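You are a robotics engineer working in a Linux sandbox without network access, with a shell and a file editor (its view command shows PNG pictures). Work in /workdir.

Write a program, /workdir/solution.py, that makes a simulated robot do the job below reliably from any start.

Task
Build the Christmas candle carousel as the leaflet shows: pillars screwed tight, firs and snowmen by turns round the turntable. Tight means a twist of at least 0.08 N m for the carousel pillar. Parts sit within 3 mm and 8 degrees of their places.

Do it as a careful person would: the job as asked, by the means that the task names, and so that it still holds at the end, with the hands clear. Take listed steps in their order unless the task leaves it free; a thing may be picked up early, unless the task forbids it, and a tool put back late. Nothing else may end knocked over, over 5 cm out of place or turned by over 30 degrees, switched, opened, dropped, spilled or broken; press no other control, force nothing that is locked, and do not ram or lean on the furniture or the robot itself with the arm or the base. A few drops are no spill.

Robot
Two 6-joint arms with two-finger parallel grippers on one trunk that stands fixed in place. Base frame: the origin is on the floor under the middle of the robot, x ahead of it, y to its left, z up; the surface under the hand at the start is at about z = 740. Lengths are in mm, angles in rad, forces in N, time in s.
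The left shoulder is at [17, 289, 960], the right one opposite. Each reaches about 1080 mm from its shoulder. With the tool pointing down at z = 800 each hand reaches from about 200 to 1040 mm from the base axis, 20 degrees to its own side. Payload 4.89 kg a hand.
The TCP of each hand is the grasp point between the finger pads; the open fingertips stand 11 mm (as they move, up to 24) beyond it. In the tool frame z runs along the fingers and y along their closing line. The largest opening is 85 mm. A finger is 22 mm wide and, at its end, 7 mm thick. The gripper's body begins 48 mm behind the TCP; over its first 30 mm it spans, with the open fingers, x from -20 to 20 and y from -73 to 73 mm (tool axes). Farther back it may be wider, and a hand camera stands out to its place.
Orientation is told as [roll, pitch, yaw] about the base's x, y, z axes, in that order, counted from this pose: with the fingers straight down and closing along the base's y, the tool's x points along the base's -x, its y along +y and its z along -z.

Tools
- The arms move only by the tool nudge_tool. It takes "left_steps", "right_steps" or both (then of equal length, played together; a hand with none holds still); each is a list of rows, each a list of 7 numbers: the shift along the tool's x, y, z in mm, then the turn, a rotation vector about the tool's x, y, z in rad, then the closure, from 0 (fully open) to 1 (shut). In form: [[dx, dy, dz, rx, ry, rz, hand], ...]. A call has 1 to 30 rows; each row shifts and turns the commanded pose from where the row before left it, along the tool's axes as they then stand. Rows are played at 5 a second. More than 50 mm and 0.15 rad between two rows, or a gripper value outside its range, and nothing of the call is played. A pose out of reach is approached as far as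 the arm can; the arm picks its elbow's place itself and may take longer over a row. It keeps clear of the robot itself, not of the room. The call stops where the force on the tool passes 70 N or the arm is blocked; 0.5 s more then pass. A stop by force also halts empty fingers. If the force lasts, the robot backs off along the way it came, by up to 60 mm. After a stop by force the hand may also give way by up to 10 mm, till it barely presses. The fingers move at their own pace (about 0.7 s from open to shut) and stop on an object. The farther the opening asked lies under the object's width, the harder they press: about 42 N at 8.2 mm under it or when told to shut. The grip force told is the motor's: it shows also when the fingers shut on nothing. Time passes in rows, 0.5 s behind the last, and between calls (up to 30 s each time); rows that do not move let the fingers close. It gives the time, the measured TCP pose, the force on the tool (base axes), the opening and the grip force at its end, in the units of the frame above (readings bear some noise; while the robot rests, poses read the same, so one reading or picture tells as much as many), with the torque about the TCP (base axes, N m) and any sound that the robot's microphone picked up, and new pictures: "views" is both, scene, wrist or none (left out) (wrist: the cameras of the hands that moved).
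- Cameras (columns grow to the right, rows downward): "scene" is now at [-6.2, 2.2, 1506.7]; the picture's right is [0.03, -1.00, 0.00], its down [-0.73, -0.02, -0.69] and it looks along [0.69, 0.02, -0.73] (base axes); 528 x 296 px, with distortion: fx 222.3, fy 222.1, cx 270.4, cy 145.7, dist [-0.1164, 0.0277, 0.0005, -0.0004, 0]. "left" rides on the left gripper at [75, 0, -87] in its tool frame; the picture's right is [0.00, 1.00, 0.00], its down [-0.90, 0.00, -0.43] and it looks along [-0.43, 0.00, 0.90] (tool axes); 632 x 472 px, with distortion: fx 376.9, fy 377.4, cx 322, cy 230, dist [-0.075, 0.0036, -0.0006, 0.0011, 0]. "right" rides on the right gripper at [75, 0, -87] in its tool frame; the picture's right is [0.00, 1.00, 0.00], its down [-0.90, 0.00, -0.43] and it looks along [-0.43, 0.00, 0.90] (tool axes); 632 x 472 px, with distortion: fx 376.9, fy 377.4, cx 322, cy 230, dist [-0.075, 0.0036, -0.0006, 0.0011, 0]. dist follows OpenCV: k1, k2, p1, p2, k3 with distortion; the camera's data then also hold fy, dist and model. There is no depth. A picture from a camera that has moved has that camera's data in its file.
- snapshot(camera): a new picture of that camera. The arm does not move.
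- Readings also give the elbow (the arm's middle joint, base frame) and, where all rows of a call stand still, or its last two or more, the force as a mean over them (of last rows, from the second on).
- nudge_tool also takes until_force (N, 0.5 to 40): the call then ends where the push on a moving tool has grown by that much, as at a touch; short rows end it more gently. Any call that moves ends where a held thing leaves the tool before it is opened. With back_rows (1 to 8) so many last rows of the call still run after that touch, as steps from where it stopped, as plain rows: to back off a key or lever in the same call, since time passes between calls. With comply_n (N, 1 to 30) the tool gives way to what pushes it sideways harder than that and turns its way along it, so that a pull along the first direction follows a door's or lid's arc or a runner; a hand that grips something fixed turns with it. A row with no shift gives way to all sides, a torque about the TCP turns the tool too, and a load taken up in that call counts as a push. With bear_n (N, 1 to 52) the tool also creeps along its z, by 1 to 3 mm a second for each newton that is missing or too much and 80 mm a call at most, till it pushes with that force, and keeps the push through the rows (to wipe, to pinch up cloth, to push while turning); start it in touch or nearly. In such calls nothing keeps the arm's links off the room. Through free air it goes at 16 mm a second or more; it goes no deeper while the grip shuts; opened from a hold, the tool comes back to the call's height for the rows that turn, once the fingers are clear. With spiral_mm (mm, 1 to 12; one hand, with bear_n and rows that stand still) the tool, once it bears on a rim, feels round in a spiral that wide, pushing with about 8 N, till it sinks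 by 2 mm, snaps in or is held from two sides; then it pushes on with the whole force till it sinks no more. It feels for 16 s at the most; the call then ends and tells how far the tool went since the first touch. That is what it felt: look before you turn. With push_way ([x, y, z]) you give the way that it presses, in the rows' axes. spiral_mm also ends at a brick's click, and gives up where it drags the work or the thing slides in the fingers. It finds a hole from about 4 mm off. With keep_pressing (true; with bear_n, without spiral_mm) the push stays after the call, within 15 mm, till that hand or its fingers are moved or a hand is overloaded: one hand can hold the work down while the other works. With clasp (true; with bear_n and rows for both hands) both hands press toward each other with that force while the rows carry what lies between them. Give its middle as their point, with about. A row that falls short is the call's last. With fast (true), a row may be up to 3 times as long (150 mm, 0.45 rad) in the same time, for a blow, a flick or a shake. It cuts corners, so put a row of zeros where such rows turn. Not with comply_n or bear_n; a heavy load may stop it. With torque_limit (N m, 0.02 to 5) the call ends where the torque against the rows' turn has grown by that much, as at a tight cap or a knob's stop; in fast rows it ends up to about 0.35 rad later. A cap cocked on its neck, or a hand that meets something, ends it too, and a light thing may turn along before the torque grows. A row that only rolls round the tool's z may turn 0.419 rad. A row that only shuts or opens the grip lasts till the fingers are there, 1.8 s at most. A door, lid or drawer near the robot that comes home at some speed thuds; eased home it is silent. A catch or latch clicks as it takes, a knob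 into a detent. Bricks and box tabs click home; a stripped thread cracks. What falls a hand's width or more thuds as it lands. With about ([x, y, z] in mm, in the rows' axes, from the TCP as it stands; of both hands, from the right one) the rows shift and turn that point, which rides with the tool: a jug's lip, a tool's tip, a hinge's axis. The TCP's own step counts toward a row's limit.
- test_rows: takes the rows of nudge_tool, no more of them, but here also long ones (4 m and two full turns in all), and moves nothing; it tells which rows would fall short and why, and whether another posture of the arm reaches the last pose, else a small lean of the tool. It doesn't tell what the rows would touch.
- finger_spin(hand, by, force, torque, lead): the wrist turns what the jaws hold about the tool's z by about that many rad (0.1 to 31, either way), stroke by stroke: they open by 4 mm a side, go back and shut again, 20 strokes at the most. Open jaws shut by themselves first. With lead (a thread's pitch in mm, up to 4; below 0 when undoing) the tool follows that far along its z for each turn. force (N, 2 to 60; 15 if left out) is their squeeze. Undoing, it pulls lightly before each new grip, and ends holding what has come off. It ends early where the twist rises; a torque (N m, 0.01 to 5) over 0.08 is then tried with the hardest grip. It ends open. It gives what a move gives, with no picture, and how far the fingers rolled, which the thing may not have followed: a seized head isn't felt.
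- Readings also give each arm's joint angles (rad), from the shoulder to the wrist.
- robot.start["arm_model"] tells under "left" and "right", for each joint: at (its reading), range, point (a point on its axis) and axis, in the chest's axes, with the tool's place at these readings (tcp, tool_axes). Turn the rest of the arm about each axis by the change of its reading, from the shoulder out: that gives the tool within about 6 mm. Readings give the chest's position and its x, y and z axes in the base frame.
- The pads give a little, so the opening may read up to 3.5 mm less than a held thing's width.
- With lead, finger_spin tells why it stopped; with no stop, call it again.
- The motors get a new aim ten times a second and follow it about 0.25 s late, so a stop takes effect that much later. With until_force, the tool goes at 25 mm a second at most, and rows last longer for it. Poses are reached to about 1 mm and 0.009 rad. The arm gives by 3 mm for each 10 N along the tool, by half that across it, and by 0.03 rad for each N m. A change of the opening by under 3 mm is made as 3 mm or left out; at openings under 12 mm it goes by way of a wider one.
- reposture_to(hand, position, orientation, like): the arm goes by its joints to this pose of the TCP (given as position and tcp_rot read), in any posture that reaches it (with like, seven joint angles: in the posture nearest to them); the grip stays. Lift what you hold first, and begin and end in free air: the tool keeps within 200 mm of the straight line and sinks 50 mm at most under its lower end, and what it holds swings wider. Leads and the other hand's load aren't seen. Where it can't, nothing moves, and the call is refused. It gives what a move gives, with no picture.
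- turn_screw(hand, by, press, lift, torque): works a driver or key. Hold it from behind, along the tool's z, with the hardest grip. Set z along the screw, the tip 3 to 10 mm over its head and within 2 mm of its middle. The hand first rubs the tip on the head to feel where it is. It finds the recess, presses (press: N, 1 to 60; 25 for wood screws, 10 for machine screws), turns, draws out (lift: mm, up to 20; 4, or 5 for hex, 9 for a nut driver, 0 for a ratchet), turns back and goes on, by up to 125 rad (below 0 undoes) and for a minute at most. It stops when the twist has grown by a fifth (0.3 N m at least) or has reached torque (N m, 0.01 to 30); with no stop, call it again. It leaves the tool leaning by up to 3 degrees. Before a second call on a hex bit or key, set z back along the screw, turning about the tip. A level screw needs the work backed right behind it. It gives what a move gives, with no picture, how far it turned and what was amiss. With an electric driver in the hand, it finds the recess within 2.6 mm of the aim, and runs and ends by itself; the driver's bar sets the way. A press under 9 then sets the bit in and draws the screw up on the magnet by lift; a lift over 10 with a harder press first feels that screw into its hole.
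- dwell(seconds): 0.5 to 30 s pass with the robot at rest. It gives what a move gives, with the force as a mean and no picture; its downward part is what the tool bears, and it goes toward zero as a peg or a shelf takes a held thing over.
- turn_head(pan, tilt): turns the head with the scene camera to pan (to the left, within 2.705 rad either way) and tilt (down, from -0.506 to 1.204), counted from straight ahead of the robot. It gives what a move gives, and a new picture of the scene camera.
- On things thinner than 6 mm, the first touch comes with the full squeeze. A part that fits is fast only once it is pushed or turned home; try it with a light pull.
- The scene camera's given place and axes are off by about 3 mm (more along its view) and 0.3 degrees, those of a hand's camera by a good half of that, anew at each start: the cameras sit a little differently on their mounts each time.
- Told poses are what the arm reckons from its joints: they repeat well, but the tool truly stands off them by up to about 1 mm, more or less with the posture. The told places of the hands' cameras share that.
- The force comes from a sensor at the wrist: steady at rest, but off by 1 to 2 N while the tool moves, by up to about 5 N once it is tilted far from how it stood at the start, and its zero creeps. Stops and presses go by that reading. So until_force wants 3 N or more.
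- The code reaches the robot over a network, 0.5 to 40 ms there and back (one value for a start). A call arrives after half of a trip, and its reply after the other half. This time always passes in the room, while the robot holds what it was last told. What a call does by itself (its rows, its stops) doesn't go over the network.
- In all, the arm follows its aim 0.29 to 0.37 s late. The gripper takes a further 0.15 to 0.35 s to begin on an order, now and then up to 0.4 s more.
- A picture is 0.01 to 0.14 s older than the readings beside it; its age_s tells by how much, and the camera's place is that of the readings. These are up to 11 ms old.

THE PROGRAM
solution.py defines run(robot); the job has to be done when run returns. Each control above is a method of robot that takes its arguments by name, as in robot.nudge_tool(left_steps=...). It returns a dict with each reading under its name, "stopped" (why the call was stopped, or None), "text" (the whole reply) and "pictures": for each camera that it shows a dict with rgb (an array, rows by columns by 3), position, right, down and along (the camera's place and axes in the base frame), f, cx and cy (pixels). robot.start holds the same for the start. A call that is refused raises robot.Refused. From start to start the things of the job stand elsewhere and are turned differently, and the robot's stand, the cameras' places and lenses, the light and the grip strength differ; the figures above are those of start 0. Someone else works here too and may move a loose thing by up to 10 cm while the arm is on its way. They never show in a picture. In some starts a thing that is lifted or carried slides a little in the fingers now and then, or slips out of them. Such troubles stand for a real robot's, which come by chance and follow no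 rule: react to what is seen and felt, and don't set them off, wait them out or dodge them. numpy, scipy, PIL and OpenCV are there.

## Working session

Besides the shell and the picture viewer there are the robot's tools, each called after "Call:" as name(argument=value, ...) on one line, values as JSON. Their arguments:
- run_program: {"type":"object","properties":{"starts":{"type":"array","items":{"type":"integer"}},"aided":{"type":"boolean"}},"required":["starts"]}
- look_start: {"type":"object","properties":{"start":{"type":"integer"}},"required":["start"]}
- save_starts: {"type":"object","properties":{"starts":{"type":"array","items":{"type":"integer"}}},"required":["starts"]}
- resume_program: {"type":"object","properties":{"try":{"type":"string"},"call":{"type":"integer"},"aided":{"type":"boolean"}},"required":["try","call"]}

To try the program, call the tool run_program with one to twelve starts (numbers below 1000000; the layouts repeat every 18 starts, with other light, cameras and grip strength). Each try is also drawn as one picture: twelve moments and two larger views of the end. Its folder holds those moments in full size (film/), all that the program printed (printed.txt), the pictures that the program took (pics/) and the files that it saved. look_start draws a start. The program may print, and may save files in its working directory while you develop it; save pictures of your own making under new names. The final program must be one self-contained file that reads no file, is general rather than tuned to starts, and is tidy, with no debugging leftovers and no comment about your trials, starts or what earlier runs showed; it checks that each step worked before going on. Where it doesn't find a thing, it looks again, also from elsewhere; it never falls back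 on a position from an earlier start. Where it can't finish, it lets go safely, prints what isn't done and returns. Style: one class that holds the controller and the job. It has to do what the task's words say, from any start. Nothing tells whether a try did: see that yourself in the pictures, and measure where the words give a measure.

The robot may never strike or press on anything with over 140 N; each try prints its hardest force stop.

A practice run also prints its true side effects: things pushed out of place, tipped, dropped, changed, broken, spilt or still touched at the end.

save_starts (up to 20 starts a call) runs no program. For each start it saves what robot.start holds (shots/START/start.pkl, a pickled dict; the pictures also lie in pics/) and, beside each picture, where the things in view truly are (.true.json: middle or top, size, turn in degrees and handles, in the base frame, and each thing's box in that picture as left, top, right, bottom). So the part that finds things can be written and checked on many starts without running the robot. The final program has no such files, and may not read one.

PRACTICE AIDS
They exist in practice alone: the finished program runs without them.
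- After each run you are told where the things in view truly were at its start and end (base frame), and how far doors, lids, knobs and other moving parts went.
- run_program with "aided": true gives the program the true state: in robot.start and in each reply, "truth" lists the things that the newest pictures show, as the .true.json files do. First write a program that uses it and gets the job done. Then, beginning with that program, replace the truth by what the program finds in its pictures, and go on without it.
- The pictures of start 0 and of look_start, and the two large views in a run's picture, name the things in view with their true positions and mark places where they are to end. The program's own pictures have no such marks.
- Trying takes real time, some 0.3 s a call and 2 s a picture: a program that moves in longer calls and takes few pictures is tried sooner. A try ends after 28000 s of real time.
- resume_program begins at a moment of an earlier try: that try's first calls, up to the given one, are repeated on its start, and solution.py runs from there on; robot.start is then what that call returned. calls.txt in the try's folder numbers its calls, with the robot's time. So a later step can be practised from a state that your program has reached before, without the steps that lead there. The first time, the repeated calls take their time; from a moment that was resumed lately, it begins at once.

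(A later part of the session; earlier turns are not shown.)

```bash
cd /workdir; cat dev/a_head.py | sed -n 361,700p
```

```text
    plain = (abs(u) < 0.28) & (v > -0.12) & ~warm & (v - u < np.select([light < 42, light < 82], [1, 0.42], 0.26))
    masks = {'table': (v - u > 0.27) & (v > 0.11) & (light > 22) & ~plain,
             'red': red,
             'knob': red | ((u > 0.1) & (v > -0.03)),
             'green': (u < -0.3) & (v < 0.04),
             'plain': plain,
             'brown': warm & ~red & (u + v > -0.06),
             'wood': warm & (u + v < -0.1),
             'brass': warm & (u + v < -0.6)}
    return {name: mask.astype(np.float32) for name, mask in masks.items()}


def make_view(picture, error, gains, border=0):
    """A picture with its camera and its colours sorted; they are balanced on the blue table top, away from the border."""
    rgb = picture['rgb'].astype(np.float32)
    u, v = chroma(rgb)
    blue = (v - u > 0.27) & (v > 0.08) & (rgb[..., 2] > 50)
    blue[:, :border] = blue[:, blue.shape[1] - border:] = False
    if blue.sum() > 3000:
        gains = np.array([85, 110, 145], np.float32) / np.median(rgb[blue], axis=0)
    left, _, right = np.linalg.svd(np.array([picture['right'], picture['down'], picture['along']], float).T)
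    view = Bag(told_p=np.array(picture['position'], float), told_R=left @ right, dist=np.array(picture['dist'], float),
               f=np.array([picture['f'], picture['fy']]), c=np.array([picture['cx'], picture['cy']]), gains=gains,
               rgb=rgb * gains, masks=colour_masks(rgb * gains), open=np.ones(rgb.shape[:2], np.float32),
               parts=[])
    return remount(view, error)


def remount(view, error):
    view.p = view.told_p + view.told_R @ error[:3]
    view.R = view.told_R @ turn(error[3:])
    return view


def cover(view, shapes):
    """Mask of the pixels behind convex shapes, each given by its points."""
    mask = np.zeros(view.rgb.shape[:2], np.uint8)
    for points in shapes:
        cv2.fillConvexPoly(mask, cv2.convexHull(np.round(project(view, points) * 16).astype(np.int32)), 1, shift=4)
    return mask


def hide_fingers(view, position, axes, opening):
    finger = corners(hand_boxes(opening)[:4])
    hidden = cover(view, position + np.vstack([finger, finger * [1, -1, 1]]) @ axes.T)
    view.open = 1 - cv2.dilate(hidden, np.ones((11, 11), np.uint8)).astype(np.float32)
    for mask in view.masks.values():
        mask *= view.open


def in_sight(view, part, points):
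    """Whether the camera sees these points of the part, past the fingers and the other parts that it knows of."""
    balls = all_balls(other for other in view.parts if other.kind != part.kind or length(other.foot - part.foot) > 25)
    rays, centres = points - view.p, balls[:, :3] - view.p
    along = unit(rays) @ centres.T
    hidden = (dot(centres, centres) - along ** 2 < balls[:, 3] ** 2) & (along < length(rays)[..., None])
    return ~hidden.any(-1) & (sample(view.open, project(view, points)) > 0.5)


# ---- Finding parts on a map of the table

def table_grid(low, high):
    x, y = np.meshgrid(np.arange(low[0], high[0], CELL), np.arange(low[1], high[1], CELL), indexing='ij')
    return np.stack([x, y, np.full_like(x, TABLE)], -1)


def ring(inner, outer):
    steps = np.arange(-int(outer / CELL), int(outer / CELL) + 1) * CELL
    radius = np.hypot(steps[:, None], steps)
    return ((radius >= inner) & (radius <= outer)).astype(np.uint8)


def smear(image, kernel):
    return cv2.filter2D(image, -1, (kernel / kernel.sum()).astype(np.float32), borderType=cv2.BORDER_CONSTANT)


def bare_table(views, grid):
    return np.max([sample(cv2.erode(view.masks['table'], np.ones((2, 2))), project(view, grid)) for view in views], axis=0)


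def agreement(views, points, colour):
    """How well the views agree that these points have this colour, from -1 (table shows there) to 1."""
    votes, seen = 0, 0.2
    for view in views:
        uv = project(view, points)
        votes = votes + sample(view.masks[colour] - view.masks['table'], uv)
        seen = seen + sample(view.open, uv)
    return (votes / seen).astype(np.float32)


def likeness(kind, views, grid, bare):
    """For each cell, how much it looks like the foot of such a part, and at which yaw."""
    if kind == 'bridge':
        brown, steps = agreement(views, grid + 11 * UP, 'brown'), np.arange(-38, 39) * CELL
        yaws, scores = np.arange(0, np.pi, np.pi / 48), []
        for yaw in yaws:
            along = abs(steps[:, None] * np.cos(yaw) + steps * np.sin(yaw))
            across = abs(steps * np.cos(yaw) - steps[:, None] * np.sin(yaw))
            inside = smear(brown, (along < 80) & (across < 10))
            outside = smear(bare, (along < 92) & (across < 22) & ((along > 86) | (across > 16)))
            scores.append(0.7 * np.minimum(inside, outside + 0.15) + 0.15 * (inside + outside))
        return np.max(scores, axis=0), yaws[np.argmax(scores, axis=0)]
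    scores = [smear(1.8 * bare - 0.65 if colour == 'table' else agreement(views, grid + height * UP, colour), ring(inner, outer))
              for colour, height, inner, outer in PARTS[kind].looks]
    return cv2.GaussianBlur(0.7 * np.min(scores, axis=0) + 0.3 * np.mean(scores, axis=0), (0, 0), 0.7), np.zeros(bare.shape)


def footprint(grid, part, margin):
    balls = balls_of(part)
    apart, which = spatial.cKDTree(balls[:, :2]).query(grid[..., :2], distance_upper_bound=margin + 14)
    return apart - np.r_[balls[:, 3], 0][which] < margin


def stacked_balls(grid, cells, heights, radius):
    """Balls that stand for something unknown over these cells."""
    inner = cv2.erode(cells.astype(np.uint8), ring(0, 7.5))
    rims = [rim[::radius // 2 + 1, 0] for rim in cv2.findContours(inner, cv2.RETR_EXTERNAL, cv2.CHAIN_APPROX_NONE)[0]]
    return np.array([[*grid[i, j, :2], TABLE + h, radius] for rim in rims for j, i in rim for h in heights]).reshape(-1, 4)


# ---- Fitting parts to their edges

def outline(view, part):
    """The part's own points that lie on its outline in this view, and the outline's normals there."""
    stack = placed(part, RINGS[part.kind])
    mask = cover(view, [stack[i:i + 2, ::2].reshape(-1, 3) for i in range(len(stack) - 1)])
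    contours = cv2.findContours(mask, cv2.RETR_EXTERNAL, cv2.CHAIN_APPROX_NONE)[0]
    if not contours:
        return np.zeros((0, 3)), np.zeros((0, 2))
    marks = np.vstack(contours)[::2, 0]
    slope = np.gradient(cv2.GaussianBlur(mask.astype(np.float32), (0, 0), 1.8))
    normals = -unit(np.stack([slope[1], slope[0]], -1)[marks[:, 1], marks[:, 0]])
    uv = project(view, stack.reshape(-1, 3))
    gaps, near = spatial.cKDTree(uv).query(marks, 24)
    outward = np.where(gaps < 3, dot(uv[near] - marks[:, None], normals[:, None]) - 0.1 * gaps, -9)
    points = RINGS[part.kind].reshape(-1, 3)[near[np.arange(len(marks)), outward.argmax(1)]]
    points, normals = points[outward.max(1) > -1.5], normals[outward.max(1) > -1.5]
    if part.kind == 'bridge':
        rims = project(view, placed(part, HOLES))
        points, normals = np.vstack([points, *HOLES]), np.vstack([normals, *unit(rims.mean(1, keepdims=True) - rims)])
    spots = placed(part, points)
    keep = (sample(view.open, project(view, spots) + 3 * normals) > 0.5) & in_sight(view, part, spots)
    return points[keep], normals[keep]


def best_peaks(steps, strength, weight):
    """For each line, the place and the weighted strength of its best peak."""
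    middle = strength[:, 1:-1]
    worth = (strength * weight)[:, 1:-1] * (middle >= strength[:, :-2]) * (middle > strength[:, 2:])
    k, i = worth.argmax(1) + 1, np.arange(len(strength))
    a, b, c = strength[i, k - 1], strength[i, k], strength[i, k + 1]
    return steps[k] + 0.25 * np.clip(0.5 * (a - c) / (a - 2 * b + c - 1e-9), -1, 1), worth.max(1, initial=0)


def colour_edges(view, uv, normals, colour, reach):
    """Where, along each normal, the colour ends; and whether it does."""
    steps = np.arange(-reach - 3, reach + 3.01, 0.25)
    lines = uv[:, None] + steps[:, None] * normals[:, None]
    strength = length(ndimage.gaussian_filter1d(sample(view.rgb, lines), 2.5, axis=1, order=1))
    inside, shown = sample(view.masks[colour], lines), sample(view.open, lines)
    weight = inside[:, :-24] * (1 - (0.7 if colour == 'brown' else 1) * inside[:, 24:]) * shown[:, 24:]
    offset, worth = best_peaks(steps[12:-12], strength[:, 12:-12], weight)
    return uv + offset[:, None] * normals, worth > 1


def robust_solve(misfit, amounts, reach):
    """Least squares that heeds outliers little; the amounts count in standard deviations."""
    def cost(x):
        r = misfit(x) / (0.25 * reach)
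        return np.r_[0.5 * np.sign(r) * np.sqrt(np.log1p(r * r)), x]
    return optimize.least_squares(cost, amounts, method='lm').x


def fit_outline(views, part, freedom, reaches=(10, 5, 2.5), pivot=None, riders=()):
    """The part as it fits its own and its riders' outlines. Each row of freedom is a move (shift, turn) that it may have made."""
    pivot, freedom = part.foot if pivot is None else pivot, np.array(freedom, float)
    amounts = np.zeros(len(freedom))

    def misfit(x):
        change = x @ freedom
        spin = turn(change[3:])
        return np.concatenate([dot(project(v, pivot + change[:3] + p @ spin.T) - e, n) for v, p, n, e in marks])

    for reach in reaches:
        marks, shown = [], 0
        for view, member in product(views, (part, *riders)):
            guess = shifted(member, amounts @ freedom, pivot)
            points, normals = outline(view, guess)
            edges, found = colour_edges(view, project(view, placed(guess, points)), normals, PARTS[member.kind].colour, reach)
            marks.append((view, placed(member, points[found]) - pivot, normals[found], edges[found]))
            shown += len(points)
        amounts = robust_solve(misfit, amounts, reach)
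    result = shifted(part, amounts @ freedom, pivot)
    result.shown, result.support = shown, (abs(misfit(amounts)) < 1.3).sum() / (shown + 10)
    return result


def cup_rims(state):
    return state[:3] + 31 * UP + CUP * heading(state[3] + np.pi / 4 + np.arange(4) * np.pi / 2)[:, None] + circle(12.15, 40)


def rim_edges(view, base, rims, reach):
    """Where the brass of the cups' rims ends, near where they should be."""
    uv = project(view, rims)
    along = np.roll(uv, -1, 1) - np.roll(uv, 1, 1)
    normals = unit(np.stack([along[..., 1], -along[..., 0]], -1))
    normals = (normals * np.sign(dot(normals, uv - uv.mean(1, keepdims=True)))[..., None]).reshape(-1, 2)
    steps = np.arange(-reach, reach + 0.01, 0.25)
    lines = uv.reshape(-1, 1, 2) + steps[:, None] * normals[:, None]
    fall = -ndimage.gaussian_filter1d(sample(view.rgb[..., 1] - view.rgb[..., 2], lines), 3, axis=1, order=1)
    brass = sample(cv2.dilate(view.masks['brass'], np.ones((3, 3))), lines - 2 * normals[:, None])
    offset, worth = best_peaks(steps, fall, brass * sample(view.open, lines + 2 * normals[:, None]))
    shown = in_sight(view, base, rims.reshape(-1, 3))
    return uv.reshape(-1, 2) + offset[:, None] * normals, normals, shown & (worth > 2), shown.sum()


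def fit_cups(views, base, error, spread, reaches=(10, 5, 3, 2)):
    """The base as it fits its cups' rims. spread: how far its x, y, z, yaw and, if given, the camera's mount may be off."""
    start, amounts = np.r_[base.foot[:2], TABLE, yaw_of(base), error], np.zeros(len(spread))

    def state(x):
        return start + np.r_[x * spread, np.zeros(10 - len(x))]

    def misfit(x):
        rims = cup_rims(state(x)).reshape(-1, 3)
        return np.concatenate([dot(project(remount(v, state(x)[4:]), rims) - e, n)[ok] for v, (e, n, ok, _) in zip(views, marks)])

    for reach in reaches:
        marks = [rim_edges(remount(view, state(amounts)[4:]), base, cup_rims(state(amounts)), reach) for view in views]
        amounts = robust_solve(misfit, amounts, reach)
    found, shown = state(amounts), sum(mark[3] for mark in marks)
    return Bag(kind='base', foot=found[:3], axes=turn(found[3] * UP), error=found[4:], shown=shown,
               support=(abs(misfit(amounts)) < 0.8).sum() / max(shown, 30))


def fit_sockets(view, turntable, shift, swing):
    """The turntable as it fits the bright rims of its sockets, within shift and swing of where it should be."""
    light = np.log(view.rgb.mean(-1) + 10)
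    bands = np.array([circle(radius, 32) for radius in (10.3, 12.2, 14.1)])

    def ridge(moves):
        yaws = yaw_of(turntable) + moves[:, 2:] + np.arange(4) * np.pi / 2
        centres = turntable.foot + 12 * UP + (moves * [1, 1, 0])[:, None] + SOCKET * heading(yaws)
        uv = project(view, centres[:, :, None, None] + bands)
        inner, rim, outer = np.moveaxis(sample(light, uv), 2, 0)
        wood = sample(view.masks['wood'], uv[:, :, 1])
        return ((np.clip(rim - inner, -0.15, 0.15) + np.clip(rim - outer, -0.15, 0.15)) * wood).mean((1, 2))

    steps = np.arange(-shift, shift + 0.1)
    moves = np.array(list(product(steps, steps, np.arange(-swing, swing + 0.01, 0.025))))
    best = moves[ridge(moves).argmax()]
    for size in (0.4, 0.15, 0.05):
        moves = best + np.array(list(product(range(-2, 3), repeat=3))) * [size, size, size / SOCKET]
        best = moves[ridge(moves).argmax()]
    result = shifted(turntable, np.r_[best[:2], 0, 0, 0, best[2]], turntable.foot)
    result.support = ridge(best[None])[0]
    return result


# ---- Finding parts that have fallen

def unexplained(view, kind, known, table):
    """For each pixel, how much it speaks for a part of this kind other than the known parts, and whether it counts."""
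    colour = PARTS[kind].looks[0][0]
    balls = all_balls(part for part in known if any(look[0] == colour for look in PARTS[part.kind].looks))
    sizes = view.f[0] * (balls[:, 3] + 3) / np.maximum((balls[:, :3] - view.p) @ view.R[:, 2], 40)
    taken = np.zeros(view.open.shape, np.float32)
    for (u, v), size in zip(project(view, balls[:, :3]), sizes):
        cv2.circle(taken, (int(u), int(v)), int(size), 1, -1)
    blobs = ndimage.label(view.masks[colour] > taken)[0]
    largest = 5 * np.sort(np.ptp(RINGS[kind], axis=(0, 1)))[1:].prod() * (view.f[0] / (view.p[2] - TABLE)) ** 2
    taken[(np.bincount(blobs.ravel())[blobs] > largest) | (cover(view, [table[::7]]) == 0)] = 1
    votes = view.masks[colour] * (1.3 - taken) - 0.3 * view.open - 0.7 * view.masks['table']
    return cv2.GaussianBlur(np.dstack([votes, view.open]), (0, 0), 1)


def evidence(views, kind, known, table):
    """A function that tells how well the views agree that an unknown part of this kind fills given points."""
    images = [unexplained(view, kind, known, table) for view in views]

    def rate(points):
        total = sum(sample(image, project(view, points)) for view, image in zip(views, images))
        return total[..., 0] / (total[..., 1] + 0.6)
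    return rate


def spread_out(points, apart, count):
    """The first of the points, leaving out those near an earlier one."""
    for _ in range(count):
        if len(points):
            yield points[0]
            points = points[length(points - points[0]) > apart]


def guess_pose(views, kind, known, table, spot):
    """The pose round the spot that best accounts for the part's colour there, found by breeding random poses."""
    views = sorted(views, key=lambda view: length(view.p - spot) + 1000 * (1 - sample(view.open, project(view, spot[None]))[0]))
    rate, chance, count = evidence(views[:5], kind, known, table), np.random.default_rng(0), 2000
    surface = RINGS[kind].reshape(-1, 3) - MIDDLE[kind]
    points = surface[chance.choice(len(surface), 60)]
    leans = np.where(chance.random(count) < 0.7, np.pi / 2 * bool(PARTS[kind].lying), chance.normal(0.8, 0.8, count))
    spins = Rotation.from_euler('ZY', np.c_[chance.uniform(-np.pi, np.pi, count), leans])
    centres = spot - spins.apply(surface[chance.choice(len(surface), count)] * ([1, 0, 0] if kind == 'bridge' else UP))
    for size in (5, 4, 3, 2, 1.5, 1):
        centres = centres + chance.normal(0, size, (count, 3))
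        spins = Rotation.from_rotvec(chance.normal(0, size / length(points).max(), (count, 3))) * spins
        cloud = centres[:, None] + points @ spins.as_matrix().transpose(0, 2, 1)
        ratings = rate(cloud).mean(1) - 0.03 * np.maximum(TABLE - cloud[..., 2].min(1), 0)
        best = np.argsort(-ratings)[np.arange(count) % 50]
        centres, spins = centres[best], spins[best]
    return Bag(kind=kind, foot=centres[0] - spins[0].apply(MIDDLE[kind]), axes=spins[0].as_matrix(), rating=ratings.max())


def fit_freely(views, guess):
    """The part as it fits the views best: upright, lying level or leaning as guessed, either way round."""
    middle, kind, reaches = middle_of(guess), guess.kind, (12, 8, 5, 2.5)
    swing, shifts = 6 / length(RINGS[kind] - MIDDLE[kind]).max(), 5 * np.eye(6)[:3]
    yaw, swivel = turn(bearing(long_axis(guess)) * UP), np.r_[0, 0, 0, swing * UP]
    trials = [(yaw, [swivel * (kind == 'bridge')], 0.04)]
    for flip in (0, np.pi) if PARTS[kind].lying else ():
        trials.append((yaw @ turn([0, np.pi / 2 + flip, 0]), [swivel], 0.02))
    for flip in (0, np.pi) if kind != 'fan' else ():
        axes = guess.axes @ turn([flip, 0, 0])
        trials.append((axes, np.c_[0 * axes, swing * axes.T][:3 if kind == 'bridge' else 2], 0))
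    best = None
    for axes, turns, favour in trials:
        seen = fit_outline(views, Bag(kind=kind, foot=middle - axes @ MIDDLE[kind], axes=axes), [*shifts, *turns], reaches, middle)
        seen.support, seen.place = seen.support + favour, None
        if best is None or seen.support > best.support and (kind != 'bridge' or seen.axes[2, 2] > 0):
            best = seen
    if lean_of(best) < 0.001 and abs(best.foot[2] - TABLE) < 2.5:
        best.foot[2] = TABLE
    return best
```

```bash
cd /workdir; sed -n 1,330p dev/b_class.py
```

```text
class CarouselBuilder:
    """Drives both arms through the steps of the leaflet."""

    def __init__(self, robot):
        self.robot = robot
        self.readings = robot.start
        self.opening = {hand: WIDEST for hand in SIDE}
        self.mount = {camera: np.zeros(6) for camera in ('scene', *SIDE)}
        self.gains = {camera: np.ones(3, np.float32) for camera in self.mount}
        self.front = None
        self.table = None
        self.room = None
        self.clutter = np.zeros((0, 4))
        self.base = None
        self.base_drawn = False
        self.places = []
        self.loose = []
        self.mounted = []
        self.held = None
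        self.failures = 0

    # ---- Moving the arms

    def tool(self, hand):
        axes = Rotation.from_euler('xyz', self.readings[hand + '_tcp_rot']).as_matrix() * [-1, 1, -1]
        return np.array(self.readings[hand + '_position'], float), axes

    def pose(self, hand):
        position, axes = self.tool(hand)
        return unwound(hand, [*position, np.arctan2(-axes[0, 1], axes[1, 1]), np.arctan2(-axes[2, 0], -axes[2, 2])])[0]

    def play(self, hand, steps, **options):
        """Plays steps (shift and turn in the tool's axes) and tells whether all of them ran."""
        closure = float(np.clip((WIDEST - self.opening[hand]) / 85.8, 0, 1))
        rows = [[*map(float, step), closure] for step in steps]
        for first in range(0, len(rows), 30):
            try:
                self.readings = self.robot.nudge_tool(**{hand + '_steps': rows[first:first + 30]}, **options)
            except self.robot.Refused as refusal:
                raise Setback('a move was refused: %s' % refusal)
            self.check_grip()
            if self.readings['stopped']:
                return False
        return True

    def steps_through(self, hand, poses):
        position, axes = self.tool(hand)
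        steps = []
        for pose in poses:
            after = hand_axes(pose[3], pose[4])
            steps.append(np.r_[(pose[:3] - position) @ axes, turn_of(axes.T @ after)])
            position, axes = pose[:3], after
        return steps

    def follow(self, hand, stations, step=42, **options):
        """Goes in straight legs from station to station, with a short rest at each."""
        start, poses = self.pose(hand), []
        for station in stations:
            if length(station - start) > 1e-3:
                poses += list(leg(hand, start, station, step, 0.135))
                poses.append(poses[-1])
                start = station
        return self.play(hand, self.steps_through(hand, poses), **options)

    def set_opening(self, hand, opening):
        if opening != self.opening[hand]:
            self.opening[hand] = opening
            self.play(hand, [np.zeros(6)])

    def parts(self):
        return [part for part in (self.base, *self.loose, *self.mounted) if part]

    def obstacles(self, without=None):
        return np.vstack([self.clutter, all_balls(part for part in self.parts() if part is not without)])

    def route(self, hand, start, goal, opening, load):
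        """The stations of the best way up, across and down again, or None."""
        balls, lowest = self.obstacles(), max(start[2], goal[2])
        detours = [None] + [end[:3] + offset for end in (goal, start) for offset in circle(130, 8)]
        ways = []
        for height, detour in product(lowest + np.array([0, 20, 45, 75, 110, 150, 200, 260]), detours):
            stations = [start, raised(start, height - start[2]), raised(goal, height - goal[2]), goal]
            if detour is not None:
                stations.insert(2, np.r_[detour[:2], height, (start[3:] + goal[3:]) / 2])
            effort = length(np.diff(stations, axis=0)[:, :3]).sum() + (0 if detour is None else 80)
            if load is None and length(goal[:2] - start[:2]) > 60:
                effort += 2.5 * max(TABLE + 240 - height, 0)
            if height < TABLE + 480 or height == lowest:
                ways.append((effort, stations))
        at_ends = np.minimum(clearance(hand, within_reach(hand, [start, goal]), opening, balls, load), 6)
        best, least = None, np.inf
        for effort, stations in sorted(ways, key=lambda way: way[0]):
            if effort >= least:
                break
            legs = [leg(hand, a, b, 9, 0.08) for a, b in zip(stations, stations[1:])]
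            gaps = clearance(hand, np.vstack(legs), opening, balls, load)
            up, across, down = np.split(gaps, [len(legs[0]), -len(legs[-1]) - 1])
            squeeze = max(at_ends[0] - up.min(), at_ends[1] - down.min(), 0)
            margin = min(up[-1], across.min(initial=99), down[0])
            effort += 15 * max(28 - margin, 0) + 15 * max(squeeze - 2, 0)
            if squeeze < 6 and margin > 3 and effort < least:
                best, least = stations, effort
        return best

    def travel(self, hand, goal):
        """Brings the hand to the pose, clear of all that is known, with the other arm out of the way."""
        other = 'left' if hand == 'right' else 'right'
        if self.pose(other)[1] * SIDE[other] < 470:
            self.park(other)
        self.move_clear(hand, goal)

    def move_clear(self, hand, goal):
        goal = within_reach(hand, unwound(hand, goal))[0]
        load = None
        if self.held and self.held.hand == hand:
            load = balls_of(self.held)
            load = np.vstack([load, load - np.r_[LONGEST_SLIDE * self.tool(hand)[1][2], 0]])
        stations = self.route(hand, self.pose(hand), goal, self.readings[hand + '_width'], load)
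        if stations is None:
            raise Setback('there is no free way for the %s hand' % hand)
        if not self.follow(hand, stations[1:], 42 if load is None else 30) or length(self.pose(hand)[:3] - goal[:3]) > 6:
            raise Setback('the %s hand was stopped on its way' % hand)

    def park(self, hand):
        self.move_clear(hand, [480, 500 * SIDE[hand], TABLE + 340, 0, 0])

    def settle(self, hand, point, in_tool):
        """Brings a point of the tool frame over a point of the room, to the nearest millimetre."""
        for _ in range(2):
            position, axes = self.tool(hand)
            error = np.round(0.9 * (point - position - axes @ in_tool)) * [1, 1, 0]
            if error.any():
                self.play(hand, [np.r_[error @ axes, 0, 0, 0], np.zeros(6)])

    def lift(self, hand, height, step=15, **options):
        """Moves straight up, or down for a negative height; tells whether it got all the way."""
        count = int(np.ceil(abs(height) / step))
        return self.play(hand, [np.r_[height / count * self.tool(hand)[1][2], 0, 0, 0] for _ in range(count)], **options)

    # ---- Looking

    def look(self, camera):
        picture = self.robot.snapshot(camera=camera)['pictures'][camera]
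        view = make_view(picture, self.mount[camera], self.gains[camera], 0 if camera in SIDE else 150)
        view.camera, self.gains[camera] = camera, view.gains
        view.parts = self.parts() + ([self.carried()] if self.held else [])
        if camera in SIDE:
            hide_fingers(view, *self.tool(camera), self.readings[camera + '_width'])
        return view

    def look_at(self, hand, pose):
        self.travel(hand, pose)
        self.set_opening(hand, WIDEST)
        return self.look(hand)

    def look_from(self, hand, target, yaw, tilt):
        """Looks at the target from the free pose that is nearest to this yaw and tilt."""
        options = product(np.arange(-np.pi, np.pi, 0.2), (0, 0.15, 0.3, 0.45, 0.6), (300, 350, 400))
        yaws, tilts, distances = np.array(list(options)).T
        poses = hand_poses(target - hand_axes(yaws, tilts) @ CLEAR_SIGHT * distances[:, None], CAMERA, yaws, tilts)
        gaps = clearance(hand, poses, WIDEST, self.obstacles())
        cost = abs(wrap(yaws - yaw)) + 2 * abs(tilts - tilt) + 0.006 * distances + 0.2 * np.maximum(30 - gaps, 0)
        if gaps[cost.argmin()] < 12:
            raise Setback('the %s hand finds no room to look from' % hand)
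        return self.look_at(hand, poses[cost.argmin()])

    def look_round(self, hand, target, tilt):
        """Looks at the target from three sides."""
        return [self.look_from(hand, target, yaw * SIDE[hand], lean) for yaw, lean in ((0.65, tilt), (-0.45, 0.6), (-1.55, tilt))]

    def nearest_hand(self, point):
        return min(SIDE, key=lambda hand: 0.1 * abs(self.pose(hand)[1] - point[1]) - SIDE[hand] * point[1])

    def find_table(self):
        grid = table_grid((250, -200), (900, 200))
        for tilt in (None, 0.95, 0.7):
            if tilt:
                self.readings = self.robot.turn_head(pan=0.0, tilt=tilt)
            rows = np.flatnonzero(bare_table([self.look('scene')], grid).mean(1) > 0.5)
            if len(rows) > 20:
                return grid[rows[0], 0, 0]
        raise Setback('the table is not in sight')

    def overview(self, shift):
        """Pictures of the whole table from high above, by both hands."""
        stations = ((90, 330, 340, 0, -0.1), (300, 370, 320, -0.25, 0), (330, 110, 310, -0.25, 0), (90, 90, 340, 0, -0.1))
        return [self.look_at(hand, [self.front + x + shift, side * (y + shift), TABLE + z, side * yaw, tilt])
                for hand, side in SIDE.items() for x, y, z, yaw, tilt in stations]

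    def lacking(self):
        """The kinds of the parts whose whereabouts are not known."""
        known = [part.kind for part in self.parts()]
        return [kind for kind, spec in PARTS.items() for _ in range(spec.count - known.count(kind))]

    def take_stock(self, views):
        """Finds the base, the loose parts that stand on the table and all else there; tells whether the base was found."""
        grid = table_grid((self.front - 20, -660), (self.front + 720, 660))
        bare = bare_table(views, grid)
        seen = np.max([sample(view.open, project(view, grid)) for view in views], axis=0) > 0.5
        labels = ndimage.label(bare > 0.5)[0]
        if not labels.any():
            return False
        top = np.zeros(bare.shape, np.uint8)
        cv2.fillConvexPoly(top, cv2.convexHull(cv2.findNonZero(np.uint8(labels == np.bincount(labels[labels > 0]).argmax()))), 1)
        vacant, tall, found = cv2.erode(top, ring(0, 12), borderValue=0) > 0, None, []
        for kind, spec in PARTS.items():
            if kind == 'turntable':
                unknown = np.uint8(vacant & seen & (bare < 0.5))
                tall = cv2.dilate(cv2.morphologyEx(unknown, cv2.MORPH_OPEN, ring(0, 58)), ring(0, 28)) & unknown
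                vacant &= cv2.dilate(tall, ring(0, 5)) == 0
            wanted = spec.count - sum(part.kind == kind for part in self.mounted)
            score, yaws = likeness(kind, views, grid, bare) if wanted else (None, None)
            if kind == 'base' and self.base:
                score += 0.2 * (length(grid - self.base.foot) < 30)
            for _ in range(wanted):
                cell = np.unravel_index(np.where(vacant & (length(grid[..., :2]) < 1090), score, -1).argmax(), score.shape)
                if score[cell] > (0.35 if kind == 'base' else 0.55):
                    found.append(Bag(kind=kind, foot=grid[cell].copy(), axes=turn(yaws[cell] * UP), place=None))
                    vacant &= ~footprint(grid, found[-1], 9)
            if not found:
                return False
        low = cv2.morphologyEx(np.uint8(vacant & seen & (bare < 0.5)), cv2.MORPH_OPEN, ring(0, 14))
        self.clutter = np.vstack([stacked_balls(grid, tall, np.arange(10, 235, 18), 11), stacked_balls(grid, low, (6, 13), 6)])
        self.table = grid[::2, ::2][(top > cv2.erode(tall, ring(0, 15)))[::2, ::2]]
        self.room = grid[cv2.erode(np.uint8(vacant & (bare > 0.5)), ring(0, 45), borderValue=0) > 0]
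        self.loose = found[1:]
        for part in self.loose:
            collar = part.foot + circle(13, 24) + 18 * UP
            if part.kind == 'candle' and max(agreement(views, collar, colour).mean() for colour in ('brown', 'wood')) > 0.03:
                part.foot[2] += RACK_FLOOR
        self.move_base(self.orient_base(views, found[0].foot))
        return True

    def orient_base(self, views, foot):
        """The base near this point, with the yaw of its studs' line, found from its cups and from what stands on the studs."""
        moves = np.array(list(product(range(-8, 9, 2), range(-8, 9, 2), np.arange(0, np.pi / 2, 0.03))))
        rims = np.array([cup_rims(np.r_[foot + [x, y, 0], yaw])[:, ::4] for x, y, yaw in moves])
        rims -= 0.1 * (rims - rims.mean(2, keepdims=True))
        x, y, yaw = moves[agreement(views, rims, 'brass').mean((1, 2)).argmax()]
        foot = foot + [x, y, 0]
        studs = foot + STUD * heading(yaw + np.arange(4) * np.pi / 2)[:, None] + np.multiply.outer([21, 24, 27], UP)
        marks = agreement(views, studs, 'wood').sum(1)
        yaw += np.pi / 2 * (marks[1] + marks[3] > marks[0] + marks[2])
        if self.base:
            yaw = yaw_of(self.base) + wrap(yaw - yaw_of(self.base), np.pi / 2 if self.mounted else np.pi)
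        return Bag(kind='base', foot=foot, axes=turn(yaw * UP))

    def move_base(self, seen):
        """Notes where the base now is, and with it all that is mounted on it."""
        swing = seen.axes @ self.base.axes.T if self.base else np.eye(3)
        self.base = self.base or Bag(kind='base')
        self.base.foot, self.base.axes = seen.foot, seen.axes
        for part in self.mounted:
            part.axes = swing @ part.axes
            part.foot = self.seat_of(part.place).foot

    def calibrate(self, hand):
        """Finds how the hand's camera sits on its mount, from three looks at the base's cups."""
        views = self.look_round(hand, self.base.foot + 31 * UP, 0)
        seen = fit_cups(views, self.base, self.mount[hand], [10, 10, 0.25, 0.1, 1.5, 1.5, 2.5, 0.003, 0.003, 0.003])
        if seen.support < 0.5:
            raise Setback('the base is not where it was seen')
        self.mount[hand] = seen.error
        self.move_base(seen)
        return views

    def survey(self):
        """Looks over the table till all parts are found, each time from other places."""
        if self.front is None:
            for hand in SIDE:
                self.park(hand)
            self.front = self.find_table()
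        before, views = [part for part in self.loose if stands(part)], []
        for shift in (0, 60, -50):
            views += self.overview(shift)
            if not self.take_stock(views):
                continue
            for hand in ('right', 'left'):
                if not self.mount[hand].any():
                    views += self.calibrate(hand)
                    self.take_stock([remount(view, self.mount[view.camera]) for view in views])
            if self.mounted:
                views += self.inspect()
            for part in list(self.loose) if self.places else ():
                if not any(old.kind == part.kind and length(old.foot - part.foot) < 8 for old in before):
                    self.forget(part)
                    self.identify(part.kind, middle_of(part))
            for kind in self.lacking():
                self.search(views, kind)
            if not self.lacking():
                return
        if self.base is None:
            raise Setback('the base is not to be found')

    def search(self, views, kind):
        """Looks for a part that may have fallen anywhere, at the spots whose colour no known part accounts for."""
        near_base = self.table[length(self.table - self.base.foot) < 100]
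        points = np.vstack([(self.table if height < 60 else near_base) + height * UP for height in range(8, 230, 9)])
        ratings = evidence(views, kind, self.parts(), self.table)(points)
        order = np.argsort(-ratings)[:(ratings > 0.2).sum()]
        guesses = [guess_pose(views, kind, self.parts(), self.table, spot) for spot in spread_out(points[order], 45, 8)]
        spots = np.array([middle_of(guess) for guess in sorted(guesses, key=lambda guess: -guess.rating)])
        for spot in spread_out(spots, 45, 3):
            if self.identify(kind, spot):
                return

    def identify(self, kind, spot):
        """Looks closely at the spot, and notes the part if it is there, however it lies."""
        views = self.look_round(self.nearest_hand(spot), spot, 0.15)
        part = fit_freely(views, guess_pose(views, kind, self.parts(), self.table, spot))
        if part.support < 0.5 or any(other.kind == kind and length(middle_of(other) - middle_of(part)) < 12 for other in self.parts()):
            return False
        self.loose.append(part)
        return True

    def forget(self, part):
        self.loose = [other for other in self.loose if other is not part]
        self.mounted = [other for other in self.mounted if other is not part]

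    def inspect(self):
        """Looks at the carousel from three sides, and strikes from the list of mounted parts those that are not in place."""
        views = self.look_round(self.nearest_hand(self.base.foot), self.base.foot + 60 * UP, 0.3)
        self.sight_base(views)
        figures = [part for part in self.mounted if part.place.on_turntable]
        if figures:
            swings = np.arange(-np.pi, np.pi, 0.02)
            cores = np.vstack([circle(7, 8) + height * UP for height in (12, 22)])
            worth = -0.1 * abs(swings)
```

```bash
cd /workdir; awk '$1>=250 && $1<=275' runs/018_start58/log.txt | grep -v "hardest press of base, trunk or arm so far: 74 N', 'stops so far: 1'\]" | cut -c1-250; grep -l "leant" runs/*/log.txt; ls runs/018_start58 | head -20; grep -n "leant" runs/018_start58/*.txt | cut -c1-300
```

```text
 251  505.8    held fir d [0.3, -0.5, -2.3] w 23.4 {'out': 0.44, 'no': 160} true d[-1.0, -0.6, 0.5] z798.0 tilt2 yaw-168.0
 251  505.8    base [714.1, 66.3, 740.0] 85.27 moved [-0.3, 1.7, -0.0] 0.23 {'out': 0.8, 'no': 301, 'cup': 0.94, 'nc': 102}
 251  505.8    sockets -0.06 85.66 {'soc': 0.15} true d[-0.1, -1.3, 0.1] z761.0 tilt0 yaw-95.0
 252  507.9    settle 0 [0.2, 0.0, -0.3]
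 253  512.3    sink fir 23.53 seat 26 entry 33
 256  515.2    base [713.8, 66.4, 739.9] 85.26 moved [-0.3, 0.1, -0.1] -0.01 {'out': 0.87, 'no': 297, 'cup': 0.9, 'nc': 102}
 256  515.2  STEP fill snowman
 256  515.2    STEP tidy snowman
 256  515.2      STEP restand snowman
 256  515.2        plan snowman [847.5, -77.5, 751.0]  ('right', -1.15, 21, 0, 12.7, [-1.48, 0.42, 3.14, -1.15]) 0.36
 259  522.4        sight snowman [847.5, -77.4, 751.0] moved [-0.0, 0.1, 0.0] {'out': 0.81, 'no': 145} true d[-0.2, -0.5, -0.0] z737.0 tilt90 yaw5.0
 263  529.0        settle 2 [-0.2, -0.4, -0.3]
 268  545.4        !! ['the right forearm leant on something, up to 76 N', 'hardest press of base, trunk or arm so far: 74 N', 'stops so far: 1', 'stopped in row 22 (right hand): the arm was blocked (forearm on something o snowman from [847.5, -77.4,
 270  554.0  STEP fill snowman
 270  554.0    STEP present snowman
 270  554.0      sweep right 0 -0.34 1.29
 273  561.3      base [714.0, 66.1, 740.0] 85.21 moved [0.1, -0.3, 0.1] -0.05 {'out': 0.89, 'no': 284, 'cup': 1.0, 'nc': 160}
 273  561.3      sockets -0.15 85.45 {'soc': 0.16} true d[1.0, -0.1, 0.2] z761.0 tilt0 yaw-95.0
 273  561.3      sight turntable [714.0, 66.1, 761.0] moved [0.1, -0.3, 0.1] {'soc': 0.16} true d[1.0, -0.1, 0.2] z761.0 tilt0 yaw-95.0
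 275  565.9      settle 0 [-0.0, -0.3, 0.1]
runs/018_start58/log.txt
calls.txt
film
film.png
log.txt
pics
pics.jsonl
printed.txt
room.pkl
solution.py
states.pkl
runs/018_start58/log.txt:126: 268  545.4        !! ['the right forearm leant on something, up to 76 N', 'hardest press of base, trunk or arm so far: 74 N', 'stops so far: 1', 'stopped in row 22 (right hand): the arm was blocked (forearm on something o snowman from [847.5, -77.4, 751.0] at [576.7, -3
```

```bash
cd /workdir; sed -n 331,640p dev/b_class.py
```

```text
            for figure in figures:
                feet = self.turntable().foot + np.array([turn(swing * UP) for swing in swings]) @ (figure.foot - self.turntable().foot)
                worth = worth + agreement(views, feet[:, None] + cores, PARTS[figure.kind].colour).mean(1)
            self.turntable().axes = turn(swings[worth.argmax()] * UP) @ self.turntable().axes
            self.move_base(self.base)
        for part in list(self.mounted):
            if not (part.place.turned > 3 or part.kind == 'turntable' and figures or self.in_place(views, part) > 0.3):
                self.forget(part)
        return views

    def in_place(self, views, part):
        """The share of the mounted part's outline that shows where it should; 1 if the part is hidden."""
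        seen = fit_outline(views, part, np.diag([1.5, 1.5, 1.5, 0, 0, 0])[:3], (6, 4, 2.5))
        return 1 if seen.shown < 30 else seen.support * (length(seen.foot - part.foot) < 5)

    def sight_base(self, views):
        """Corrects the base's place by its rim, its cups and its candles, unless it is hidden from these views."""
        candles = [part for part in self.mounted if part.kind == 'candle']
        freedom = np.diag([10, 10, 0, 0, 0, 0.03])[[0, 1, 5] if candles else [0, 1]]
        seen = fit_outline(views, self.base, freedom, (18, 10, 5, 2.5), riders=candles)
        if seen.shown < 50:
            return
        cups = fit_cups(views, seen, self.mount[views[0].camera], [3, 3, 0.3, 0.03])
        if seen.support < 0.35 or not candles and cups.shown > 40 and cups.support < 0.3:
            raise Setback('the base is not where it was seen')
        self.move_base(cups if cups.support > (0.7 if candles else 0.4) else seen)

    def find_base_again(self, hand):
        """Looks at the whole base from close by, where it may have been shifted or turned."""
        views = [self.look_from(hand, self.base.foot + 31 * UP, -0.45 * SIDE[hand], 0.1)]
        grid = table_grid(self.base.foot - 240, self.base.foot + 240)
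        score = likeness('base', views, grid, bare_table(views, grid))[0]
        self.move_base(self.orient_base(views, grid[np.unravel_index(score.argmax(), score.shape)]))
        self.sight_base(views)

    def sight_turntable(self, view):
        """Corrects how the mounted turntable is turned."""
        seen = fit_sockets(view, self.turntable(), 0, np.pi / 4)
        if seen.support < 0.03:
            raise Setback("the turntable's sockets are not to be seen")
        self.turntable().axes = seen.axes
        self.move_base(self.base)

    def sight(self, view, part):
        """Corrects a part's place from a close look."""
        if part.kind == 'base':
            return self.sight_base([view])
        if part is self.turntable():
            self.sight_base([view])
            return self.sight_turntable(view)
        freedom = np.diag([8, 8, 0, 0, 0, 0.1])[[0, 1] if stands(part) and part.kind != 'bridge' else [0, 1, 5]]
        seen = fit_outline([view], part, freedom, (18, 10, 5, 2.5), middle_of(part))
        if seen.support < 0.35:
            self.loose = [other for other in self.loose if other is not part]
            raise Setback('the %s is not where it was seen' % part.kind)
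        if part.kind == 'turntable' and stands(part):
            seen = fit_sockets(view, seen, 3, np.pi / 4)
        part.foot, part.axes = seen.foot, seen.axes

    # ---- Choosing grips

    def grip_options(self, hand, part, grip, opening, heights, straight, least=1):
        """Poses in which the hand has the part by this grip, from all sides that it allows, and what each is worth."""
        yaws = bearing(long_axis(part)) + np.arange(0, 2 * np.pi, np.pi / 24)
        poses = unwound(hand, grip_poses(part, grip, yaws[abs(heading(yaws + np.pi / 2) @ long_axis(part)) < 0.1]))
        balls, gaps = self.obstacles(part), np.where((poses[:, 4] > -1.6) & (poses[:, 4] < 1), 12.0, -99)
        for height in heights:
            alive = gaps > least
            higher = raised(poses[alive], height)
            room = clearance(hand, higher if height <= straight else within_reach(hand, higher), opening, balls)
            gaps[alive] = np.minimum(gaps[alive], room)
        arm = arm_shape(hand, raised(poses, straight))
        worth = gaps - 0.08 * np.maximum(arm.span - 770, 0) - 0.7 * abs(poses[:, 3] - arm.azimuth)
        worth -= self.failures * np.random.default_rng(self.failures).random(len(poses))
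        return poses, np.where(gaps > least, worth, -np.inf)

    def put_options(self, hand, goal, grip, drop, spare=9, least=1):
        heights = (0, drop / 2, drop + 5, drop + 25, drop + 50, drop + 80)
        return self.grip_options(hand, goal, grip, grip.width + min(spare, 9), heights, drop + 5, least)

    def plan(self, part, goal, drop, tight):
        """The best way to take the part and to lower it by drop onto the goal with the same grip, or None.

        A tight plan opens the fingers less and leaves no margin to the things around.
        """
        best, (spare, least) = None, (7, -2) if tight else (13, 1)
        for hand, grip in product(SIDE, grips_for(part, goal.place is not None)):
            bonus = -0.5 * grip.rank - 0.001 * length(self.pose(hand)[:2] - part.foot[:2])
            if best and best.worth > 24 + bonus:
                continue
            takes, take_worth = self.grip_options(hand, part, grip, grip.width + spare, (0, 15, 35, 60, 90), 15, least)
            if take_worth.max() == -np.inf:
                continue
            puts, put_worth = self.put_options(hand, goal, grip, drop, spare, least)
            worth = take_worth.max() + put_worth.max() + bonus
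            if worth > (best.worth if best else -np.inf):
                best = Bag(hand=hand, grip=grip, spare=spare, worth=worth,
                           take=takes[take_worth.argmax()], put=puts[put_worth.argmax()])
        return best

    def plan_sweep(self, part, wanted):
        """The hand, the grip and the range of yaws in which the part is best turned about its own axis."""
        balls, best = self.obstacles(part), None
        for hand, grip in product(SIDE, grips_for(part, True)):
            yaws = arm_shape(hand, hand_poses(placed(part, grip.height * UP), np.zeros(3), 0, 0)).azimuth + np.arange(-2.8, 2.81, 0.1)
            poses = grip_poses(part, grip, yaws)
            free = (clearance(hand, poses, grip.width + 11, balls) > 5) & (arm_shape(hand, raised(poses, 12)).span < 803)
            for stretch in ndimage.find_objects(ndimage.label(free)[0]):
                low, high = yaws[stretch].min(), yaws[stretch].max()
                worth = min(high - low, wanted) - 2 * grip.tilt - 0.001 * length(self.pose(hand)[:2] - part.foot[:2])
                if high - low > 0.5 and (best is None or worth > best.worth):
                    unused = max(high - low - wanted, 0) / 2
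                    best = Bag(hand=hand, grip=grip, spare=13, low=low + unused, high=high - unused, worth=worth)
        if best is None:
            raise Setback('no hand can turn the ' + part.kind)
        return best

    # ---- Taking and carrying

    def check_grip(self):
        if self.held and (self.readings[self.held.hand + '_width'] < 2.5 or 'left the tool' in str(self.readings['stopped'])):
            kind, self.held = self.held.kind, None
            raise Setback('the %s slipped out' % kind)

    def carried(self, grasp=None):
        """The held part, in the room's frame."""
        position, axes = self.tool(self.held.hand)
        grasp = grasp or self.held
        return Bag(kind=grasp.kind, foot=position + axes @ grasp.foot, axes=axes @ grasp.axes, place=None)

    def in_hand(self, hand, part):
        position, axes = self.tool(hand)
        return Bag(kind=part.kind, foot=(part.foot - position) @ axes, axes=axes.T @ part.axes)

    def close_in(self, part, plan, yaw):
        """Looks at the part from just above, then brings the open fingers round it."""
        hand, pose = plan.hand, grip_poses(part, plan.grip, yaw)[0]
        above = max(top_of(part) + 16, TABLE + 70) + 26 - pose[2]
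        if self.opening[hand] > plan.grip.width + plan.spare:
            self.set_opening(hand, plan.grip.width + plan.spare)
        self.travel(hand, raised(pose, above))
        self.set_opening(hand, plan.grip.width + plan.spare)
        before = bearing(long_axis(part))
        self.sight(self.look(hand), part)
        if part.kind == 'bridge' or not stands(part):
            yaw += wrap(bearing(long_axis(part)) - before)
        pose = unwound(hand, grip_poses(part, plan.grip, yaw))[0]
        self.follow(hand, [raised(pose, above)])
        if not self.follow(hand, [pose], 5, until_force=9):
            self.lift(hand, 30)
            raise Setback('the fingers met something at the ' + part.kind)
        self.settle(hand, pose[:3], np.zeros(3))

    def squeeze(self, part, plan):
        self.set_opening(plan.hand, 0)
        if abs(self.readings[plan.hand + '_width'] - plan.grip.width) > (2.5 if stands(part) else 4):
            self.set_opening(plan.hand, max(self.readings[plan.hand + '_width'], plan.grip.width) + plan.spare)
            self.withdraw(plan.hand, part)
            self.loose = [other for other in self.loose if other is not part]
            raise Setback('the fingers did not close on the ' + part.kind)

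    def take(self, part, plan):
        hand = plan.hand
        self.close_in(part, plan, plan.take[3])
        self.squeeze(part, plan)
        self.forget(part)
        grasp = self.in_hand(hand, part)
        grasp.foot[1] = 0
        grasp.axes = turn(np.cross(grasp.axes[:, 2], grasp.axes[:, 2] * [1, 0, 1])) @ grasp.axes
        self.held = Bag(**vars(grasp), hand=hand, as_taken=grasp, origin=part.foot, plan=plan)
        self.follow(hand, [raised(self.pose(hand), 15), raised(self.pose(hand), 38)], 15)
        if stands(part):
            view = self.look(hand)
            self.sight_carried(view)
            if part.kind == 'bridge':
                self.check_ends(view)

    def sight_carried(self, view):
        """Corrects how the held part sits in the fingers, where it may have slid down."""
        part, (position, axes) = self.carried(self.held.as_taken), self.tool(self.held.hand)
        side, none = axes[:, 1], np.zeros(3)
        ahead, pivot = np.cross(side, UP), position + axes @ self.held.plan.grip.in_tool
        creep, sag, sags = (2, 0.03, (0, 0.12, -0.12)) if part.kind == 'bridge' else (0.4, 0.002, (0,))
        freedom = [np.r_[3 * UP, none], np.r_[creep * ahead, none], np.r_[0.5 * side, none],
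                   np.r_[none, sag * side], np.r_[none, 0.005 * ahead]]
        best = None
        for slide, pitch in product(np.arange(0, LONGEST_SLIDE + 6, 4), sags):
            seen = fit_outline([view], shifted(part, np.r_[-slide * UP, pitch * side], pivot), freedom, (6, 4, 2.5), pivot)
            if best is None or seen.support > best.support + 0.05:
                best = seen
        if best.support < 0.2:
            raise Setback('the %s does not sit in the fingers as it should' % part.kind)
        vars(self.held).update(vars(self.in_hand(self.held.hand, best)))

    def check_ends(self, view):
        """Makes sure that the held bridge ends where it should."""
        bridge = self.carried()
        points, normals = outline(view, bridge)
        ends = (abs(points[:, 0]) > 81.5) & (abs(points[:, 1]) < 10)
        found = colour_edges(view, project(view, placed(bridge, points[ends])), normals[ends], 'brown', 8)[1]
        if found.sum() < 0.3 * ends.sum():
            raise Setback('the bridge is not held where it should be')

    def carrying_pose(self, foot, yaw):
        """The pose that holds the held part upright with its foot there."""
        up = self.held.axes[:, 2]
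        return hand_poses(foot, self.held.foot, yaw, np.arctan2(-up[0], -up[2]))[0]

    def let_go(self):
        """Opens the fingers, draws the hand up and gives the part as it was left."""
        part, hand, plan = self.carried(), self.held.hand, self.held.plan
        self.held = None
        self.set_opening(hand, max(plan.grip.width, PARTS[part.kind].width) + min(plan.spare, 9))
        self.withdraw(hand, part)
        return part

    def withdraw(self, hand, part):
        self.follow(hand, [raised(self.pose(hand), top_of(part) + 42 - self.pose(hand)[2])], 15)

    def set_down(self, pose):
        """Lowers the held part onto the table near this pose of the hand, and lets go."""
        hand = self.held.hand
        self.travel(hand, raised(pose, 30))
        self.lift(hand, -44, 2, until_force=4)
        part = self.let_go()
        if stands(part):
            part.foot[2], part.axes = TABLE, turn(yaw_of(part) * UP)
        self.loose.append(part)
        return part

    def free_spots(self, part, axes):
        """The part with these axes, just over free spots of the table, the handiest first."""
        balls, near = self.obstacles(part), (middle_of(part) + self.base.foot - [250, 0, 0]) / 2
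        for spot in spread_out(self.room[length(self.room - near).argsort()], 55, 14):
            moved = resting(part.kind, axes, spot + 4 * UP)
            own = balls_of(moved)
            if (spatial.distance.cdist(own[:, :2], balls[:, :2]) - own[:, 3:] - balls[:, 3]).min() > 22:
                yield moved

    def restand(self, part, goal, drop, tight):
        """Stands the part on a free spot from which a grip leads on to the goal, if any; tells whether it could."""
        for moved in self.free_spots(part, np.eye(3)):
            plan = self.plan(part, moved, 5, tight)
            if plan and (goal is None or self.plan(moved, goal, drop, tight)):
                self.take(part, plan)
                self.set_down(plan.put)
                return True
        return False

    def relay(self, part, tight):
        """Lays a fallen part on a free spot, turned so that it can be stood up from there; tells whether it could."""
        for yaw in (np.pi, 2.2, -2.2):
            axes = turn((yaw - bearing(long_axis(part))) * UP) @ part.axes
            for moved in self.free_spots(part, axes):
                plan = self.plan(part, moved, 5, tight)
                if plan and self.plan(moved, resting(part.kind, np.eye(3), np.r_[middle_of(moved)[:2], TABLE + 4]), 5, False):
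                    self.take(part, plan)
                    laid = self.set_down(plan.put)
                    self.forget(laid)
                    if not self.identify(laid.kind, middle_of(laid)):
                        raise Setback('the %s has rolled away' % laid.kind)
                    return True
        return False

    def tidy(self, part):
        """Stands up a part that has fallen, or takes it off the carousel."""
        for place in self.places:
            if place.kind == part.kind and self.seat_of(place) and not self.part_at(place):
                if stands(part) and length(self.seat_of(place).foot - part.foot) < 3:
                    self.forget(part)
                    return self.note_mounted(part, place)
        for tight in (False, True):
            if self.restand(part, None, 0, tight) or not stands(part) and self.relay(part, tight):
                return
        raise Setback('no grip picks up the fallen ' + part.kind)

    def free_hands(self):
        """Puts the held part down on the free spot that is nearest to where it was taken."""
        if not self.held:
            return
        hand, balls, load, pose = self.held.hand, self.obstacles(), balls_of(self.held), self.pose(self.held.hand)
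        own = balls_of(self.carried())
        bottom = (own[:, 2] - own[:, 3]).min()
        if length(pose[:2] - self.base.foot[:2]) < 110 and bottom < TABLE + 235:
            self.follow(hand, [raised(pose, TABLE + 235 - bottom)], 20)
        for spot in spread_out(self.room[length(self.room - self.held.origin).argsort()], 30, 60):
            middle = spot + (own[:, 2].mean() - bottom + 4) * UP
            poses = unwound(hand, hand_poses(middle, load[:, :3].mean(0), np.arange(0, 2 * np.pi, np.pi / 12), pose[4]))
            gaps = np.min([clearance(hand, raised(poses, height), 40, balls, load) for height in (2, 40)], axis=0)
            if gaps.max() > 6:
                worth = np.minimum(gaps, 15) - abs(poses[:, 3] - pose[3])
                self.set_down(poses[np.where(gaps > 6, worth, -99).argmax()])
                return
        raise Setback('there is no room to put down the ' + self.held.kind)

    # ---- Mounting

    def list_places(self):
        """The places of all parts, in the leaflet's order; of like places the far ones come first."""
        def far_first(offsets):
            return sorted(offsets, key=lambda offset: -placed(self.base, offset)[0])

        studs, middle = far_first(circle(STUD, 2)), np.zeros(3)
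        steps = [*product(['pillar'], studs), ('turntable', middle), *zip(('snowman', 'fir') * 2, circle(SOCKET, 4)),
                 *product(['candle'], far_first(circle(CUP, 8)[1::2])), ('bridge', middle), *product(['finial'], studs),
                 ('fan', middle)]
        return [Bag(kind=kind, offset=offset + PARTS[kind].seat * UP, on_turntable=kind in ('snowman', 'fir'), turned=0.0, tight=False)
                for kind, offset in steps]

    def turntable(self):
```

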